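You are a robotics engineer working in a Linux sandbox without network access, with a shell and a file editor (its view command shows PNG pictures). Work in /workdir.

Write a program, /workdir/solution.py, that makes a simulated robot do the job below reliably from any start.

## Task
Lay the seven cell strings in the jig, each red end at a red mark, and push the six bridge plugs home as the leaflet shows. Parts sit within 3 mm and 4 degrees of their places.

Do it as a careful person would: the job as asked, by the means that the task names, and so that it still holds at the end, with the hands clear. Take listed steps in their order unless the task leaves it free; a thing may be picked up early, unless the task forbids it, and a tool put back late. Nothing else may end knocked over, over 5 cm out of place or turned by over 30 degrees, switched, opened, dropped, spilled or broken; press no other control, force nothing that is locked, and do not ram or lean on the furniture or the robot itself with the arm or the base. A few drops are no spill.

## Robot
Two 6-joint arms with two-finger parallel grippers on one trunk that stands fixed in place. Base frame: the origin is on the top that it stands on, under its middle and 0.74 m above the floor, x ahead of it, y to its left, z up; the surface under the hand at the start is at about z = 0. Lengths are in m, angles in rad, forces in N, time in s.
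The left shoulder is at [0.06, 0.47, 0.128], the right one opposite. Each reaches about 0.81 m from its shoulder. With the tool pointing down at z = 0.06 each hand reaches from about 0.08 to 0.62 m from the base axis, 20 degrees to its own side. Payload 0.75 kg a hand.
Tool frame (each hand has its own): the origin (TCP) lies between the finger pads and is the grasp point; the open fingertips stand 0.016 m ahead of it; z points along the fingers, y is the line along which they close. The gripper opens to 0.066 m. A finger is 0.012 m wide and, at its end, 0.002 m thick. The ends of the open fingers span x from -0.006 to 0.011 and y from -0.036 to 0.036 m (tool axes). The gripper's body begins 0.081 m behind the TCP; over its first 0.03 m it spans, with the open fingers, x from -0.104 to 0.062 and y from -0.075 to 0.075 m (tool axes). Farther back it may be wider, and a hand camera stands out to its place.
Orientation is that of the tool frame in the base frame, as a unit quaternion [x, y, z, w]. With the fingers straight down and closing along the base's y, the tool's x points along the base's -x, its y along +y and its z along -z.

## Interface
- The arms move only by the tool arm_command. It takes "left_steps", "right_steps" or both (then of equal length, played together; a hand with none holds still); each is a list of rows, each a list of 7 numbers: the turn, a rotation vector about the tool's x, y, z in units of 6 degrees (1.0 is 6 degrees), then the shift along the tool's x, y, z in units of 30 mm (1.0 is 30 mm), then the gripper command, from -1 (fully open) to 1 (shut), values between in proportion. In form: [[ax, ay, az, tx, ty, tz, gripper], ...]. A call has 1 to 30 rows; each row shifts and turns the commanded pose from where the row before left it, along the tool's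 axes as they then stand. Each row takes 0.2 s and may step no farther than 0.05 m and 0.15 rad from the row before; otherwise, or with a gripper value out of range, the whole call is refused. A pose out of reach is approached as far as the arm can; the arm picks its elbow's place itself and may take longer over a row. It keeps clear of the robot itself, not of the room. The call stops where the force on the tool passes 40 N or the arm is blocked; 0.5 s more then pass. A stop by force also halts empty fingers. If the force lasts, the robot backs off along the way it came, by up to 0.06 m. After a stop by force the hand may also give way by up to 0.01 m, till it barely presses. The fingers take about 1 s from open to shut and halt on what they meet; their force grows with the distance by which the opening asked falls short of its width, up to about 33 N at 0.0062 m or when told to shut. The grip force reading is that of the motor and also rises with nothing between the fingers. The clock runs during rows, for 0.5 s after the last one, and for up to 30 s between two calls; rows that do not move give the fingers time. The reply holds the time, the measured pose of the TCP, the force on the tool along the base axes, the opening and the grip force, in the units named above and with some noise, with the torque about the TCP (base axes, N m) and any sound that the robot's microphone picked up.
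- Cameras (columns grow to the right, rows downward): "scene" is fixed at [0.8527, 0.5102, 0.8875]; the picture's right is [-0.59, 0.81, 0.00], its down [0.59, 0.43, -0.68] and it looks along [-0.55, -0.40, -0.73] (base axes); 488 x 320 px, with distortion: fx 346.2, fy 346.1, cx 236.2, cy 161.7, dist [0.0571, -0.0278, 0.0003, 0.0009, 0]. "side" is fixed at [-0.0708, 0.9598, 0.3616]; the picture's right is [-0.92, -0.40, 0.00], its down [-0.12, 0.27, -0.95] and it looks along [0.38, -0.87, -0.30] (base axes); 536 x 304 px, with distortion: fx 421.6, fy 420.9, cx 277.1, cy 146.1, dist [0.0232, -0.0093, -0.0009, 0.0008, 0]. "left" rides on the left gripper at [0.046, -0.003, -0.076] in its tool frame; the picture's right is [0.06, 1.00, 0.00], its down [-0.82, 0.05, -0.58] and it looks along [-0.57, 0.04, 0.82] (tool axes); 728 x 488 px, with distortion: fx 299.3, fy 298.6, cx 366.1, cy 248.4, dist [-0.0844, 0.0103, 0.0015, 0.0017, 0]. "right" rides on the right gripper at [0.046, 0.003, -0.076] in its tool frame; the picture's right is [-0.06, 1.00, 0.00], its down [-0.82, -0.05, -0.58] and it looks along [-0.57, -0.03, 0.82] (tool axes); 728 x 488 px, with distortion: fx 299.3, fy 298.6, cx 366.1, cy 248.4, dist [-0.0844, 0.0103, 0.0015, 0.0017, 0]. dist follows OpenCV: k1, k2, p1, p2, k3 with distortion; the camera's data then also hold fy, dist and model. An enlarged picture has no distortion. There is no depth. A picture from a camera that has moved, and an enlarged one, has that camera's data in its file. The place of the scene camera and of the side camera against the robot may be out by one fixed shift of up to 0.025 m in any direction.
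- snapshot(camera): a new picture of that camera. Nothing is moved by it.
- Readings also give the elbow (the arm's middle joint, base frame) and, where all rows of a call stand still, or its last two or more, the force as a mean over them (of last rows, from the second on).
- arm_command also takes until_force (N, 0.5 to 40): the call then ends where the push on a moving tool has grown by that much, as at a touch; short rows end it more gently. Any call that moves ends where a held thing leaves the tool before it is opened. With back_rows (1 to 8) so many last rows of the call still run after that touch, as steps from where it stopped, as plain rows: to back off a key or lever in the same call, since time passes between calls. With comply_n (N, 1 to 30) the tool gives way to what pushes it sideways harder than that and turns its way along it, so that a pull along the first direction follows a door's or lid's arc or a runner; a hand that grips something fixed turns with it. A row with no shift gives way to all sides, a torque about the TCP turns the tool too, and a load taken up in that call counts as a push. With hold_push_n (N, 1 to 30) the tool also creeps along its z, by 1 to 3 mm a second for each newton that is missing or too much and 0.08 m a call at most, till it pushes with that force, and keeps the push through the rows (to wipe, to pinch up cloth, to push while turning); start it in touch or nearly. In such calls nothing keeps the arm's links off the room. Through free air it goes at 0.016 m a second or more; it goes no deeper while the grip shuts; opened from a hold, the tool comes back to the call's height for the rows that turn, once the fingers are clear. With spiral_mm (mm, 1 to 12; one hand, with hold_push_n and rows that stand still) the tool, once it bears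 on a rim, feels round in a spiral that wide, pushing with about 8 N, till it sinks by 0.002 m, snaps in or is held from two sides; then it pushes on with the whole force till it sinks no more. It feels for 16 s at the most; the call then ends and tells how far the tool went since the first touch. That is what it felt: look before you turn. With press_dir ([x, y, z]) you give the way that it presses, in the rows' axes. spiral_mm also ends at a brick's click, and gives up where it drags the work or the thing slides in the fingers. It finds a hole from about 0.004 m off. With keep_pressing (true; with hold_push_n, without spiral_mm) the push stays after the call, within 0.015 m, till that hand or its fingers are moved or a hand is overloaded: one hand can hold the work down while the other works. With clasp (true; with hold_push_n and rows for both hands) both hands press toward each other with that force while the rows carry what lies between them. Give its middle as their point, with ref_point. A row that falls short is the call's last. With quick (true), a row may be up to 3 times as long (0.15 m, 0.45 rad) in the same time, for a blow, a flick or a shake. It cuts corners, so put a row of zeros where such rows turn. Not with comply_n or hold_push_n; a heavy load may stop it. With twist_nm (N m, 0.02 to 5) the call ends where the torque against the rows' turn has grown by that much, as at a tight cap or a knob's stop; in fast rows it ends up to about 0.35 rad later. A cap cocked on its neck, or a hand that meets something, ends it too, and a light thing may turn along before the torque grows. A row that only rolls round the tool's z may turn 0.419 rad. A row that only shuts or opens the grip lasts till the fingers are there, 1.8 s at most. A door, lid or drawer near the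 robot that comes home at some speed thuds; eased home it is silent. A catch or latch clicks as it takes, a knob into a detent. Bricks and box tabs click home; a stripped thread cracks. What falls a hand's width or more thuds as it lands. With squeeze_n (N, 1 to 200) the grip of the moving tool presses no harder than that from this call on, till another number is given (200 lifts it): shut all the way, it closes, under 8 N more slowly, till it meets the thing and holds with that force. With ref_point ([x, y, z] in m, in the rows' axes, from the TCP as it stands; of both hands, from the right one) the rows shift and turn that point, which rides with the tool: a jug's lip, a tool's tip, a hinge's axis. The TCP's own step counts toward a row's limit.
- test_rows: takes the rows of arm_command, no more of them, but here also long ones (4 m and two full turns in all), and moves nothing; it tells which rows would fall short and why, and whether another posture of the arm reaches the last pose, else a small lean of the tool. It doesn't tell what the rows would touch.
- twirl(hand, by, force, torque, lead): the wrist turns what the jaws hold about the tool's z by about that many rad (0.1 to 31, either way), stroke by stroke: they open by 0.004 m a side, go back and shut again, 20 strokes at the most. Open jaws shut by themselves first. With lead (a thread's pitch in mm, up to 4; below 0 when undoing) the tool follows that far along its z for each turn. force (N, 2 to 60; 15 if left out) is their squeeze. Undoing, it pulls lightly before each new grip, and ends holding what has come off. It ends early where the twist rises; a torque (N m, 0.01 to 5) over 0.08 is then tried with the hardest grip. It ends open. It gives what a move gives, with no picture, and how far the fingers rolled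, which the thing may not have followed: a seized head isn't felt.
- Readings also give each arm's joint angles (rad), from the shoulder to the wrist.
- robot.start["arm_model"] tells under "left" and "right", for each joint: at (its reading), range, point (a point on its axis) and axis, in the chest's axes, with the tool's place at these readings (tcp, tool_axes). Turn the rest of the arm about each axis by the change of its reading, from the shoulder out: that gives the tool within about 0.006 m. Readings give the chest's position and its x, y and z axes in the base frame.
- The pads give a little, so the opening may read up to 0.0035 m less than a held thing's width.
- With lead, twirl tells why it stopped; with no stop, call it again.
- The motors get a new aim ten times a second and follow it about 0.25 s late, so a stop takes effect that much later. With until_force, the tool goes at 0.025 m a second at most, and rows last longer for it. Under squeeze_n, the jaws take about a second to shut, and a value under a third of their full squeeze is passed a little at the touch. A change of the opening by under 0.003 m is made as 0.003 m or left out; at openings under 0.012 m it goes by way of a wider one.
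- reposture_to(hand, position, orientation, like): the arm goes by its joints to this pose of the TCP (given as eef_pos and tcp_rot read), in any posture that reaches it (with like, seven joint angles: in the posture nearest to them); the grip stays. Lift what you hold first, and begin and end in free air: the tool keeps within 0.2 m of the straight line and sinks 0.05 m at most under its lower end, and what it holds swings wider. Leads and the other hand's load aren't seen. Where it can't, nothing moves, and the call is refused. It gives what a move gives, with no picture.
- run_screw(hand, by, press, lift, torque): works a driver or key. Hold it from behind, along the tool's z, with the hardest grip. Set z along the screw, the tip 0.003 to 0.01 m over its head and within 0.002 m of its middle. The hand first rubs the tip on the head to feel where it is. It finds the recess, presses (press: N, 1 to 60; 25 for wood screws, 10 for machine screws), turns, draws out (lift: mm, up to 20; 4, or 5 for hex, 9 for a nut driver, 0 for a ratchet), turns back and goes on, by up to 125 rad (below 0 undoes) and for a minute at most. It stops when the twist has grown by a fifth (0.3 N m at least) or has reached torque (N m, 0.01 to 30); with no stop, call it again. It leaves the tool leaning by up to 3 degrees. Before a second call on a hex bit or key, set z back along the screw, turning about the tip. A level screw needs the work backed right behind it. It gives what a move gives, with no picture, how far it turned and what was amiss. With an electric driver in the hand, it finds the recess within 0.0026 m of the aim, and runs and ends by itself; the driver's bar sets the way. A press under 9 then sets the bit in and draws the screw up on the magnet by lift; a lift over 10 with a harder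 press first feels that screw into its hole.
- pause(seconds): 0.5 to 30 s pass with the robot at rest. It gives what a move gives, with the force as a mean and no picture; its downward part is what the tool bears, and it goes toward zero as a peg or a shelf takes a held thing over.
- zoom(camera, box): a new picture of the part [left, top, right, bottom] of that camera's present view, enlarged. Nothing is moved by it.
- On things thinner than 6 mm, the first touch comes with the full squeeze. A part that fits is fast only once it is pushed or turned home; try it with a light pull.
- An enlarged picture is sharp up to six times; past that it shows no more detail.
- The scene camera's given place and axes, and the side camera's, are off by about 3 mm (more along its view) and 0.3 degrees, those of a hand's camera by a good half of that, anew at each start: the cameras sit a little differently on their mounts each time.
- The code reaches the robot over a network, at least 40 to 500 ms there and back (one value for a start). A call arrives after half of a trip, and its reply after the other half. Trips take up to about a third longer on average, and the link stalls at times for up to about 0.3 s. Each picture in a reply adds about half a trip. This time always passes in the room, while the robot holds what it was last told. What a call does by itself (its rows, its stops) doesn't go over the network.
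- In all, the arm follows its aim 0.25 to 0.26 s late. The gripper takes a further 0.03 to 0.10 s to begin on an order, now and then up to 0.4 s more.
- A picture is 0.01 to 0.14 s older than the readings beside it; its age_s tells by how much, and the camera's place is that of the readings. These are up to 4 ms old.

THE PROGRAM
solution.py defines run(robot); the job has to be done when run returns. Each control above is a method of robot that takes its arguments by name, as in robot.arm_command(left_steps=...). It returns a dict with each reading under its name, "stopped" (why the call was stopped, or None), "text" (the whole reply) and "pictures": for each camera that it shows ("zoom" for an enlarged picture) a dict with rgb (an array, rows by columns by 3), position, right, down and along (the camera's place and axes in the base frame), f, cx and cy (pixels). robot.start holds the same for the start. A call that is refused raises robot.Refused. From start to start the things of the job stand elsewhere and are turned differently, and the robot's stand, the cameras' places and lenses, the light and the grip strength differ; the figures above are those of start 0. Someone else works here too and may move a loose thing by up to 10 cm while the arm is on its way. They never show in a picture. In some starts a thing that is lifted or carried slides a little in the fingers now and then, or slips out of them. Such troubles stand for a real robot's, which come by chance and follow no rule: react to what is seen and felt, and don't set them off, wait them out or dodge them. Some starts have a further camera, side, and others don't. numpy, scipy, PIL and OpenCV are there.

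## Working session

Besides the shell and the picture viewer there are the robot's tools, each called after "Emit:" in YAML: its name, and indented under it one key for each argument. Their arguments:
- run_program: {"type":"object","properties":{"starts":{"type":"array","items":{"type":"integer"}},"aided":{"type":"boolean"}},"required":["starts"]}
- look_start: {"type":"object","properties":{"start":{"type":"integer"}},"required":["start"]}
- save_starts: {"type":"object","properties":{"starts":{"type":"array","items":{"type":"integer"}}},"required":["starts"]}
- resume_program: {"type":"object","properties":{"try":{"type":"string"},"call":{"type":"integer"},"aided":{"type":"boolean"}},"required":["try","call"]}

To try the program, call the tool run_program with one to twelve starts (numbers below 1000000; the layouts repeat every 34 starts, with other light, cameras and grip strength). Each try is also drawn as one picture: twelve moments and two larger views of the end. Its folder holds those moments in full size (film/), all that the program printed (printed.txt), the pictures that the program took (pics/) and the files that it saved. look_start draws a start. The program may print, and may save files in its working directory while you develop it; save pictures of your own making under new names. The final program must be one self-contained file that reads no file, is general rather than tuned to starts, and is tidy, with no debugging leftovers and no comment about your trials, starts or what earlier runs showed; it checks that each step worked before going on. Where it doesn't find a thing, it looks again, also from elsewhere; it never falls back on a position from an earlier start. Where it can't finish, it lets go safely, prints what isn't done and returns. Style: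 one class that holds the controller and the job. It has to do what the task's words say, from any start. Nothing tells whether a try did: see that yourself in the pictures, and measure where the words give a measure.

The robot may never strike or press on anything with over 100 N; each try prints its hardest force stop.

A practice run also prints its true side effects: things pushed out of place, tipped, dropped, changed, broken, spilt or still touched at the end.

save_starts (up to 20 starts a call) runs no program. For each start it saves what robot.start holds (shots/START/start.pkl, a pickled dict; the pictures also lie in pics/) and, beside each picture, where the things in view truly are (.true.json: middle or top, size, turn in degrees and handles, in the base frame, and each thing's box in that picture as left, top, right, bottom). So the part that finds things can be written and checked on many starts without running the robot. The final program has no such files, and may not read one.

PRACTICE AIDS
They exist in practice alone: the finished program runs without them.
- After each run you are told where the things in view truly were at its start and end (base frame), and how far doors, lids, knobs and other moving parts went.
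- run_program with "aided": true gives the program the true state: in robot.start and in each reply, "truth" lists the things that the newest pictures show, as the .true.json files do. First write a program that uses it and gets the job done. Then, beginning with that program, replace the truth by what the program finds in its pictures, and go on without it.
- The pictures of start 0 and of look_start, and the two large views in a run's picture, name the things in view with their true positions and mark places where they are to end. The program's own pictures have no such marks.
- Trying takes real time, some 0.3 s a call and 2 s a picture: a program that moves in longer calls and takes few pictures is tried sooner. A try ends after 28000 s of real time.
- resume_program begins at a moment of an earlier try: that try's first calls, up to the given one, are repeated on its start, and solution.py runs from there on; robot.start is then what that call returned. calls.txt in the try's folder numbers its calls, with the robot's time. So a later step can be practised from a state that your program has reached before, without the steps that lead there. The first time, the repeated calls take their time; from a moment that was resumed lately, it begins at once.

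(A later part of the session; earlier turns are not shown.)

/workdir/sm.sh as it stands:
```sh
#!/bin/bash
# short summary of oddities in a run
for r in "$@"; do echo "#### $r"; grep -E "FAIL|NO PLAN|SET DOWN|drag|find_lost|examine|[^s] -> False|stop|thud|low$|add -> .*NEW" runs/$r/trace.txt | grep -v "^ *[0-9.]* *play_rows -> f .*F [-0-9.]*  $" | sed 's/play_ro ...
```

Emit:
run_program:
  starts: [7,12,13,14,16,17,18,19]

```text
start 7: the program ran to its end; ended at 1249 s after 779 calls; force stops 0; side effects: none; picture: runs/035_start7/film.png
truly, at the start (base frame, m): short cell string middle [0.494, 0.496, 0.011], turned -93.0 degrees; short cell string middle [0.319, 0.382, 0.011], turned -101.0 degrees; short cell string middle [0.337, 0.296, 0.011], turned 95.0 degrees; short cell string middle [0.355, 0.223, 0.011], turned -89.0 degrees; short cell string middle [0.276, -0.203, 0.011], turned 85.0 degrees; short cell string middle [0.225, -0.291, 0.011], turned -95.0 degrees; short cell string middle [0.357, -0.433, 0.011], turned 19.0 degrees; bridge plug middle [0.466, -0.233, 0.027], turned -89.0 degrees; bridge plug middle [0.627, -0.18, 0.006], turned 121.0 degrees; bridge plug middle [0.467, -0.295, 0.027], turned -89.0 degrees; bridge plug middle [0.624, -0.266, 0.006], turned 83.0 degrees; bridge plug middle [0.485, -0.441, 0.006], turned 107.0 degrees; bridge plug middle [0.573, -0.403, 0.006], turned -159.0 degrees; bridge plug holder middle [0.489, -0.295, 0.011], turned -89.0 degrees; leaflet middle [0.612, 0.15, 0.133], turned -84.0 degrees
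truly, at the end (base frame, m): short cell string middle [0.36, 0.003, 0.029], turned -90.0 degrees; short cell string middle [0.36, 0.137, 0.029], turned 90.0 degrees; short cell string middle [0.359, 0.047, 0.029], turned 90.0 degrees; short cell string middle [0.36, 0.091, 0.029], turned -90.0 degrees; short cell string middle [0.36, -0.088, 0.029], turned -90.0 degrees; short cell string middle [0.361, -0.043, 0.029], turned 90.0 degrees; short cell string middle [0.36, -0.133, 0.029], turned 90.0 degrees; bridge plug middle [0.464, -0.066, 0.028], turned -90.0 degrees; bridge plug middle [0.256, 0.07, 0.028], turned -90.0 degrees; bridge plug middle [0.464, 0.024, 0.028], turned -90.0 degrees; bridge plug middle [0.256, -0.021, 0.028], turned -90.0 degrees; bridge plug middle [0.256, -0.111, 0.028], turned -90.0 degrees; bridge plug middle [0.464, 0.115, 0.028], turned 90.0 degrees; bridge plug holder middle [0.489, -0.295, 0.011], turned -89.0 degrees; leaflet middle [0.612, 0.15, 0.133], turned -84.0 degrees
All strings are laid and all plugs are home.
{'survey': 2, 'fill': 13, 'pick': 18, 'put': 18, 'inspect': 2, 'insert': 6, 'push_home': 6, 'find_lost': 1} 235 pics

start 12: the program ran to its end; ended at 1353 s after 833 calls; force stops 0; side effects: none; picture: runs/035_start12/film.png
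truly, at the start (base frame, m): short cell string middle [0.212, 0.397, 0.011], turned 173.0 degrees; short cell string middle [0.404, 0.408, 0.011], turned 14.0 degrees; short cell string middle [0.382, 0.27, 0.011], turned 83.0 degrees; short cell string middle [0.331, 0.186, 0.011], turned -104.0 degrees; short cell string middle [0.285, -0.26, 0.011], turned 90.0 degrees; short cell string middle [0.336, -0.389, 0.011], turned -94.0 degrees; short cell string middle [0.285, -0.518, 0.011], turned 127.0 degrees; bridge plug middle [0.423, -0.256, 0.006], turned -81.0 degrees; bridge plug middle [0.66, -0.291, 0.006], turned 120.0 degrees; bridge plug middle [0.478, -0.363, 0.027], turned -90.0 degrees; bridge plug middle [0.522, -0.363, 0.027], turned -90.0 degrees; bridge plug middle [0.42, -0.489, 0.006], turned 23.0 degrees; bridge plug middle [0.511, -0.507, 0.006], turned -134.0 degrees; leaflet middle [0.63, 0.09, 0.133], turned -92.0 degrees; bridge plug holder middle [0.5, -0.363, 0.011], turned -90.0 degrees
truly, at the end (base frame, m): short cell string middle [0.361, 0.042, 0.029], turned -90.0 degrees; short cell string middle [0.36, -0.048, 0.029], turned -90.0 degrees; short cell string middle [0.36, 0.087, 0.029], turned 90.0 degrees; short cell string middle [0.36, -0.003, 0.029], turned 90.0 degrees; short cell string middle [0.36, -0.093, 0.029], turned 90.0 degrees; short cell string middle [0.361, -0.183, 0.029], turned 90.0 degrees; short cell string middle [0.36, -0.138, 0.029], turned -90.0 degrees; bridge plug middle [0.464, 0.065, 0.028], turned 90.0 degrees; bridge plug middle [0.256, 0.02, 0.028], turned -90.0 degrees; bridge plug middle [0.464, -0.116, 0.028], turned -90.0 degrees; bridge plug middle [0.464, -0.026, 0.028], turned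 -90.0 degrees; bridge plug middle [0.256, -0.071, 0.028], turned -90.0 degrees; bridge plug middle [0.256, -0.161, 0.028], turned 90.0 degrees; bridge plug holder middle [0.498, -0.365, 0.011], turned -90.0 degrees
All strings are laid and all plugs are home.
{'survey': 2, 'fill': 13, 'pick': 17, 'put': 16, 'find_lost': 1, 'inspect': 2, 'insert': 7, 'push_home': 6} 269 pics

start 13: the program ran to its end; ended at 1349 s after 778 calls; force stops 0; side effects: none; picture: runs/035_start13/film.png
truly, at the start (base frame, m): short cell string middle [0.244, 0.459, 0.011], turned -47.0 degrees; short cell string middle [0.299, 0.337, 0.011], turned 90.0 degrees; short cell string middle [0.377, 0.236, 0.011], turned 92.0 degrees; short cell string middle [0.35, 0.171, 0.011], turned -88.0 degrees; short cell string middle [0.291, -0.269, 0.011], turned 88.0 degrees; short cell string middle [0.351, -0.333, 0.011], turned -93.0 degrees; short cell string middle [0.273, -0.422, 0.011], turned -82.0 degrees; bridge plug middle [0.445, -0.256, 0.006], turned -172.0 degrees; bridge plug middle [0.552, -0.126, 0.006], turned -147.0 degrees; bridge plug middle [0.478, -0.363, 0.027], turned -90.0 degrees; bridge plug middle [0.522, -0.363, 0.027], turned -90.0 degrees; bridge plug middle [0.425, -0.486, 0.006], turned -33.0 degrees; bridge plug middle [0.637, -0.339, 0.006], turned 93.0 degrees; leaflet middle [0.612, 0.136, 0.133], turned -91.0 degrees; bridge plug holder middle [0.5, -0.363, 0.011], turned -90.0 degrees
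truly, at the end (base frame, m): short cell string middle [0.36, 0.043, 0.029], turned -90.0 degrees; short cell string middle [0.361, -0.048, 0.029], turned -90.0 degrees; short cell string middle [0.361, -0.003, 0.029], turned 90.0 degrees; short cell string middle [0.361, 0.087, 0.029], turned 90.0 degrees; short cell string middle [0.359, -0.093, 0.029], turned 90.0 degrees; short cell string middle [0.36, -0.183, 0.029], turned 90.0 degrees; short cell string middle [0.36, -0.137, 0.029], turned -90.0 degrees; bridge plug middle [0.256, -0.161, 0.028], turned 90.0 degrees; bridge plug middle [0.256, 0.02, 0.028], turned 90.0 degrees; bridge plug middle [0.464, -0.116, 0.028], turned -90.0 degrees; bridge plug middle [0.464, -0.026, 0.028], turned -90.0 degrees; bridge plug middle [0.464, 0.065, 0.028], turned 90.0 degrees; bridge plug middle [0.256, -0.071, 0.028], turned -90.0 degrees; bridge plug holder middle [0.5, -0.363, 0.011], turned -90.0 degrees; leaflet middle [0.612, 0.136, 0.133], turned -91.0 degrees
All strings are laid and all plugs are home.
{'survey': 2, 'fill': 13, 'pick': 18, 'put': 17, 'find_lost': 1, 'inspect': 2, 'insert': 6, 'push_home': 7, 'drag': 1} 234 pics

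start 14: the program ran to its end; ended at 1178 s after 826 calls; force stops 0; side effects: none; picture: runs/035_start14/film.png
truly, at the start (base frame, m): short cell string middle [0.442, 0.441, 0.011], turned -118.0 degrees; short cell string middle [0.457, 0.339, 0.011], turned 93.0 degrees; short cell string middle [0.327, 0.268, 0.011], turned 86.0 degrees; short cell string middle [0.388, 0.176, 0.011], turned -90.0 degrees; short cell string middle [0.302, -0.255, 0.011], turned 90.0 degrees; short cell string middle [0.328, -0.332, 0.011], turned -90.0 degrees; short cell string middle [0.237, -0.476, 0.011], turned -46.0 degrees; bridge plug middle [0.511, -0.24, 0.006], turned 33.0 degrees; bridge plug middle [0.589, -0.252, 0.006], turned 66.0 degrees; bridge plug middle [0.467, -0.386, 0.027], turned -93.0 degrees; bridge plug middle [0.683, -0.264, 0.006], turned 112.0 degrees; bridge plug middle [0.467, -0.496, 0.006], turned 55.0 degrees; bridge plug middle [0.669, -0.368, 0.006], turned -42.0 degrees; leaflet middle [0.617, 0.069, 0.133], turned -86.0 degrees; bridge plug holder middle [0.489, -0.387, 0.011], turned -93.0 degrees
truly, at the end (base frame, m): short cell string middle [0.36, -0.049, 0.029], turned -90.0 degrees; short cell string middle [0.359, -0.003, 0.029], turned 90.0 degrees; short cell string middle [0.36, 0.087, 0.029], turned 90.0 degrees; short cell string middle [0.359, 0.043, 0.029], turned -90.0 degrees; short cell string middle [0.36, -0.093, 0.029], turned 90.0 degrees; short cell string middle [0.36, -0.183, 0.029], turned 90.0 degrees; short cell string middle [0.36, -0.138, 0.029], turned -90.0 degrees; bridge plug middle [0.256, -0.161, 0.028], turned 90.0 degrees; bridge plug middle [0.256, -0.071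, 0.028], turned -90.0 degrees; bridge plug middle [0.464, -0.115, 0.028], turned -90.0 degrees; bridge plug middle [0.256, 0.02, 0.028], turned -90.0 degrees; bridge plug middle [0.464, 0.064, 0.028], turned 90.0 degrees; bridge plug middle [0.464, -0.026, 0.028], turned 90.0 degrees; bridge plug holder middle [0.488, -0.387, 0.011], turned -93.0 degrees
All strings are laid and all plugs are home.
{'survey': 1, 'fill': 13, 'pick': 15, 'put': 15, 'inspect': 2, 'insert': 6, 'push_home': 7} 278 pics

start 16: the program ran to its end; ended at 1167 s after 668 calls; force stops 0; side effects: none; picture: runs/035_start16/film.png
truly, at the start (base frame, m): short cell string middle [0.237, 0.42, 0.011], turned 118.0 degrees; short cell string middle [0.425, 0.406, 0.011], turned -175.0 degrees; short cell string middle [0.393, 0.272, 0.011], turned 99.0 degrees; short cell string middle [0.256, 0.175, 0.011], turned -88.0 degrees; short cell string middle [0.341, -0.267, 0.011], turned 94.0 degrees; short cell string middle [0.331, -0.339, 0.011], turned -92.0 degrees; short cell string middle [0.342, -0.47, 0.011], turned 34.0 degrees; bridge plug middle [0.544, -0.232, 0.006], turned 13.0 degrees; bridge plug middle [0.518, -0.313, 0.027], turned -87.0 degrees; bridge plug middle [0.433, -0.414, 0.006], turned 119.0 degrees; bridge plug middle [0.632, -0.297, 0.006], turned -50.0 degrees; bridge plug middle [0.481, -0.439, 0.027], turned -87.0 degrees; bridge plug middle [0.609, -0.433, 0.006], turned -18.0 degrees; leaflet middle [0.625, 0.037, 0.133], turned -88.0 degrees; bridge plug holder middle [0.499, -0.376, 0.011], turned -87.0 degrees
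truly, at the end (base frame, m): short cell string middle [0.36, 0.042, 0.029], turned -90.0 degrees; short cell string middle [0.359, 0.087, 0.029], turned 90.0 degrees; short cell string middle [0.36, -0.003, 0.029], turned 90.0 degrees; short cell string middle [0.359, -0.048, 0.029], turned -90.0 degrees; short cell string middle [0.359, -0.093, 0.029], turned 90.0 degrees; short cell string middle [0.36, -0.182, 0.029], turned 90.0 degrees; short cell string middle [0.36, -0.137, 0.029], turned -90.0 degrees; bridge plug middle [0.464, 0.064, 0.028], turned 90.0 degrees; bridge plug middle [0.464, -0.026, 0.028], turned -90.0 degrees; bridge plug middle [0.256, 0.02, 0.028], turned -90.0 degrees; bridge plug middle [0.256, -0.161, 0.028], turned -90.0 degrees; bridge plug middle [0.464, -0.115, 0.028], turned -90.0 degrees; bridge plug middle [0.256, -0.071, 0.028], turned 90.0 degrees; bridge plug holder middle [0.498, -0.376, 0.011], turned -87.0 degrees
All strings are laid and all plugs are home.
{'survey': 1, 'fill': 13, 'pick': 14, 'put': 14, 'inspect': 2, 'insert': 6, 'push_home': 6} 215 pics

start 17: the program ran to its end; ended at 1060 s after 781 calls; force stops 0; side effects: none; picture: runs/035_start17/film.png
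truly, at the start (base frame, m): short cell string middle [0.253, 0.411, 0.011], turned -152.0 degrees; short cell string middle [0.443, 0.358, 0.011], turned 99.0 degrees; short cell string middle [0.263, 0.253, 0.011], turned 93.0 degrees; short cell string middle [0.298, 0.187, 0.011], turned -93.0 degrees; short cell string middle [0.333, -0.265, 0.011], turned 93.0 degrees; short cell string middle [0.315, -0.328, 0.011], turned -92.0 degrees; short cell string middle [0.325, -0.464, 0.011], turned -96.0 degrees; bridge plug middle [0.466, -0.321, 0.027], turned -89.0 degrees; bridge plug middle [0.501, -0.233, 0.006], turned 68.0 degrees; bridge plug middle [0.468, -0.383, 0.027], turned -89.0 degrees; bridge plug middle [0.614, -0.312, 0.006], turned -143.0 degrees; bridge plug middle [0.47, -0.445, 0.027], turned -89.0 degrees; bridge plug middle [0.684, -0.31, 0.006], turned -20.0 degrees; bridge plug holder middle [0.49, -0.382, 0.011], turned -89.0 degrees; leaflet middle [0.634, 0.08, 0.133], turned -90.0 degrees
truly, at the end (base frame, m): short cell string middle [0.36, 0.042, 0.029], turned -90.0 degrees; short cell string middle [0.36, -0.003, 0.029], turned 90.0 degrees; short cell string middle [0.36, 0.086, 0.029], turned 90.0 degrees; short cell string middle [0.361, -0.048, 0.029], turned -90.0 degrees; short cell string middle [0.36, -0.092, 0.029], turned 90.0 degrees; short cell string middle [0.359, -0.182, 0.029], turned 90.0 degrees; short cell string middle [0.36, -0.138, 0.029], turned -90.0 degrees; bridge plug middle [0.464, 0.064, 0.028], turned -90.0 degrees; bridge plug middle [0.256, 0.02, 0.028], turned 90.0 degrees; bridge plug middle [0.464, -0.026, 0.028], turned -90.0 degrees; bridge plug middle [0.256, -0.071, 0.028], turned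 -90.0 degrees; bridge plug middle [0.464, -0.116, 0.028], turned -90.0 degrees; bridge plug middle [0.256, -0.161, 0.028], turned -90.0 degrees; bridge plug holder middle [0.49, -0.382, 0.011], turned -88.0 degrees
All strings are laid and all plugs are home.
{'survey': 4, 'fill': 13, 'pick': 20, 'put': 16, 'inspect': 2, 'insert': 8, 'push_home': 6, 'find_lost': 3} 276 pics

start 18: the program ran to its end; ended at 1178 s after 729 calls; force stops 0; side effects: none; picture: runs/035_start18/film.png
truly, at the start (base frame, m): short cell string middle [0.39, 0.445, 0.011], turned 113.0 degrees; short cell string middle [0.444, 0.34, 0.011], turned 86.0 degrees; short cell string middle [0.304, 0.254, 0.011], turned 81.0 degrees; short cell string middle [0.409, 0.181, 0.011], turned -92.0 degrees; short cell string middle [0.3, -0.266, 0.011], turned 99.0 degrees; short cell string middle [0.343, -0.34, 0.011], turned -89.0 degrees; short cell string middle [0.333, -0.524, 0.011], turned 171.0 degrees; bridge plug middle [0.478, -0.301, 0.027], turned -90.0 degrees; bridge plug middle [0.627, -0.258, 0.006], turned 69.0 degrees; bridge plug middle [0.414, -0.402, 0.006], turned -47.0 degrees; bridge plug middle [0.608, -0.424, 0.006], turned -36.0 degrees; bridge plug middle [0.428, -0.514, 0.006], turned -161.0 degrees; bridge plug middle [0.609, -0.365, 0.006], turned 78.0 degrees; leaflet middle [0.618, 0.069, 0.133], turned -92.0 degrees; bridge plug holder middle [0.5, -0.363, 0.011], turned -90.0 degrees
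truly, at the end (base frame, m): short cell string middle [0.36, 0.042, 0.029], turned -90.0 degrees; short cell string middle [0.36, -0.003, 0.029], turned 90.0 degrees; short cell string middle [0.359, 0.087, 0.029], turned 90.0 degrees; short cell string middle [0.359, -0.048, 0.029], turned -90.0 degrees; short cell string middle [0.359, -0.094, 0.029], turned 90.0 degrees; short cell string middle [0.36, -0.182, 0.029], turned 90.0 degrees; short cell string middle [0.359, -0.138, 0.029], turned -90.0 degrees; bridge plug middle [0.464, -0.115, 0.028], turned -90.0 degrees; bridge plug middle [0.256, 0.02, 0.028], turned 90.0 degrees; bridge plug middle [0.464, -0.026, 0.028], turned 90.0 degrees; bridge plug middle [0.464, 0.064, 0.028], turned 90.0 degrees; bridge plug middle [0.256, -0.161, 0.028], turned -90.0 degrees; bridge plug middle [0.256, -0.071, 0.028], turned -90.0 degrees; bridge plug holder middle [0.499, -0.363, 0.011], turned -90.0 degrees
All strings are laid and all plugs are home.
{'survey': 1, 'fill': 13, 'pick': 15, 'put': 16, 'inspect': 2, 'insert': 6, 'push_home': 7} 228 pics

start 19: the program ran to its end; ended at 1303 s after 751 calls; force stops 0; side effects: none; picture: runs/035_start19/film.png
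truly, at the start (base frame, m): short cell string middle [0.293, 0.443, 0.011], turned -111.0 degrees; short cell string middle [0.279, 0.343, 0.011], turned 83.0 degrees; short cell string middle [0.21, 0.22, 0.011], turned 105.0 degrees; short cell string middle [0.426, 0.221, 0.011], turned -91.0 degrees; short cell string middle [0.306, -0.264, 0.011], turned 85.0 degrees; short cell string middle [0.343, -0.34, 0.011], turned -89.0 degrees; short cell string middle [0.311, -0.489, 0.011], turned -39.0 degrees; bridge plug middle [0.472, -0.285, 0.027], turned -88.0 degrees; bridge plug middle [0.687, -0.198, 0.006], turned 3.0 degrees; bridge plug middle [0.474, -0.347, 0.027], turned -88.0 degrees; bridge plug middle [0.607, -0.302, 0.006], turned 168.0 degrees; bridge plug middle [0.474, -0.508, 0.006], turned 29.0 degrees; bridge plug middle [0.691, -0.349, 0.006], turned 106.0 degrees; leaflet middle [0.637, 0.072, 0.133], turned -90.0 degrees; bridge plug holder middle [0.496, -0.346, 0.011], turned -88.0 degrees
truly, at the end (base frame, m): short cell string middle [0.36, 0.041, 0.029], turned -90.0 degrees; short cell string middle [0.36, 0.087, 0.029], turned 90.0 degrees; short cell string middle [0.36, -0.049, 0.029], turned -90.0 degrees; short cell string middle [0.359, -0.003, 0.029], turned 90.0 degrees; short cell string middle [0.359, -0.093, 0.029], turned 90.0 degrees; short cell string middle [0.359, -0.183, 0.029], turned 90.0 degrees; short cell string middle [0.36, -0.138, 0.029], turned -90.0 degrees; bridge plug middle [0.464, -0.026, 0.028], turned -90.0 degrees; bridge plug middle [0.256, 0.02, 0.028], turned 90.0 degrees; bridge plug middle [0.464, -0.116, 0.028], turned -90.0 degrees; bridge plug middle [0.256, -0.161, 0.028],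 turned -90.0 degrees; bridge plug middle [0.464, 0.064, 0.028], turned 90.0 degrees; bridge plug middle [0.256, -0.071, 0.028], turned -90.0 degrees; bridge plug holder middle [0.496, -0.346, 0.011], turned -88.0 degrees
All strings are laid and all plugs are home.
{'survey': 1, 'fill': 13, 'pick': 16, 'put': 16, 'inspect': 2, 'insert': 6, 'push_home': 6, 'drag': 1} 228 pics
```

```bash
cd /workdir; W=130 ./sm.sh 035_start{7,12,13,14,16,17,18,19}; for r in 13 14 18; do echo == $r; awk '/push_home/{p=1} /fill ==/{if(n>1)printf "%s",b; b="";n=0;p=0} /push_home/{n++} p{b=b $0 "\n"}' runs/035_start$r/trace.txt | grep -v "measure -> [01]" | sed 's/play_rows -> //; s/  */ /g' | cut -c1-90 | head -24; done
```

```text
#### 035_start7
 662.9 pick -> False w 0.046
 662.9 find_lost plug[ 585.3 -400.2 6.1]
#### 035_start12
 216.6 F [ 1.1 -0.6 1.3] stopped in row 7 (left hand): the held thing left the tool; the commanded pose is now the measured one
 217.5 pick -> False w 0.0
 217.5 find_lost string[384.1 266.5 34.6]
#### 035_start13
 227.8 pick -> False w 0.034
 227.8 find_lost string[379.4 235.3 0. ]
1109.4 plan -> NO PLAN
1109.4 drag [ 556.6 -130.9 6.1]
#### 035_start14
#### 035_start16
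#### 035_start17
 165.6 pick -> False w 0.0341
 543.7 measure -> FAIL bad1
 543.7 pick -> False w 0.0459
 543.7 find_lost plug[ 614.4 -323. 6.1]
 589.8 settle -> False off [0.3 1.6 6.5]
 589.8 insert -> False
 701.7 measure -> FAIL bad2
 701.7 pick -> False w 0.0459
 701.7 find_lost plug[ 677.1 -319.6 6.1]
 821.2 measure -> FAIL bad4
 821.2 pick -> False w 0.0459
 821.2 find_lost plug[ 614.3 -323.8 5.9]
 831.3 pick -> False w 0.0459
#### 035_start18
#### 035_start19
1143.0 plan -> NO PLAN
1143.0 drag [ 692.2 -193.1 6.1]
== 13
 629.6 push_home 
 637.2 press right lean 18.0
 638.8 f 3 tip [-0.5 0.5 -1.9] rot [ 0.2 0.1 -0.1] F 7.4 
 640.4 f 6 tip [-1.7 -0.4 -2.7] rot [ 0.5 0.9 -0.6] F 11.7 
 642.0 f 9 tip [-2.2 0.2 -2.9] rot [ 1. 1.4 -0.6] F 14.6 
 643.5 f 12 tip [-2.1 -1. -3.9] rot [ 1.3 1.7 -0.8] F 17.9 
 645.1 f 15 tip [-2.8 0.1 -3.3] rot [ 1.7 2. -0.9] F 20.0 
 646.7 f 18 tip [-2. -1.4 -3.7] rot [ 2. 2.5 -1.3] F 22.7 
 648.2 f 21 tip [-2.1 -1.7 -4.8] rot [ 2.4 3.2 -1.7] F 22.8 
 649.8 f 23 tip [-2.4 -1. -4.4] rot [ 2.8 3.5 -1.8] F 26.5 
 654.8 sits -> False [-0.6 -0.9 4. 1.5 -0.7 -0.7]
 654.8 push_home 
 677.1 press right lean 12.0
 678.7 f 3 tip [-1. 1.1 -0.8] rot [ 0.3 0.3 -0.2] F 2.4 
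 680.3 f 6 tip [-2.1 1.3 -4.1] rot [ 0.6 0.6 -0.2] F 5.3 SNAP 
 685.1 sits -> True [ 0.5 0.3 1.8 1.1 -1.1 -0.1]
== 14
 651.2 push_home 
 670.3 settle -> True off [-1.4 0.9 -1.9]
 671.8 press right lean 17.6
 673.3 f 3 tip [-3. 1.5 -2.5] rot [0.1 0.4 0.1] F 1.3 
 674.7 f 6 tip [-3.1 1.8 -3.4] rot [0.4 0.7 0. ] F 10.5 
 676.1 f 9 tip [-2.7 1.1 -4. ] rot [ 0.6 0.9 -0.1] F 14.7 
 677.5 f 12 tip [-2.9 1.1 -3.8] rot [ 1.1 1.4 -0.5] F 14.8 
 679.0 f 15 tip [-3.2 0.9 -4.6] rot [ 1.5 1.8 -0.6] F 21.3 
 680.4 f 18 tip [-3.4 0.7 -4.1] rot [ 1.9 2.4 -0.9] F 24.1 
 681.8 f 21 tip [-3.5 0.1 -4.4] rot [ 2. 2.7 -1.2] F 24.3 
 683.3 f 23 tip [-3.2 -0.2 -4.5] rot [ 2.2 2.9 -1.3] F 28.7 
 687.6 sits -> False [-0.3 -0.5 6.3 1.5 -0.6 -0.1]
 687.6 push_home 
 702.2 press right lean 12.0
 703.6 f 3 tip [ 1.1 1.2 -1.5] rot [ 0.5 -0.1 0. ] F 7.6 
 705.1 f 6 tip [ 0.3 1.2 -1.6] rot [0.6 0.1 0. ] F 9.3 
 706.5 f 9 tip [-1.7 1.3 -2.9] rot [ 1. 1. -0.2] F 12.1 
 707.9 f 12 tip [-1.4 0.8 -6.7] rot [ 1.1 1.6 -0.4] F 15.1 SNAP 
 712.2 sits -> True [ 0.3 -0.2 0.6 0. -0.9 0.2]
== 18
 543.9 push_home 
 560.0 press right lean 18.0
 561.6 f 3 tip [-2.6 1. -1.7] rot [ 0.1 0.5 -0. ] F 4.3 
 563.1 f 6 tip [-2.5 0.8 -0.9] rot [ 0.6 0.9 -0.3] F 13.1 
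 564.7 f 9 tip [-3.2 1.2 -0.9] rot [ 0.7 1.3 -0.5] F 13.4 
 566.4 f 12 tip [-3.7 0.9 -1.3] rot [ 0.9 1.7 -0.6] F 16.9 
 567.9 f 15 tip [-3.1 0.3 -1.4] rot [ 1.3 2. -0.8] F 19.9 
 569.5 f 18 tip [-3.2 0.1 -0.9] rot [ 1.8 2.4 -1. ] F 22.6 
 571.0 f 21 tip [-4.1 0. -1.7] rot [ 2.1 3.1 -1.3] F 28.4 
 572.6 f 23 tip [-4.2 -0.7 -2.7] rot [ 2.4 3.6 -1.5] F 28.4 
 577.3 sits -> False [-0. -0.2 5.2 2.7 0.1 0.7]
 577.3 push_home 
 593.3 press right lean 12.0
 594.8 f 3 tip [-0.7 0.8 -0.2] rot [ 0.3 0.2 -0.1] F 4.8 
 596.4 f 6 tip [-0.6 0.4 -0.9] rot [ 0.3 0.4 -0.2] F 11.9 
 598.0 f 9 tip [-1.3 0.6 -2.1] rot [ 0.7 0.8 -0.4] F 13.5 
 599.5 f 12 tip [-1.6 0.2 -5.4] rot [ 0.8 1.3 -0.6] F 13.6 SNAP 
 604.2 sits -> True [ 0.2 -0.4 0.1 0. -1. 0.1]
```

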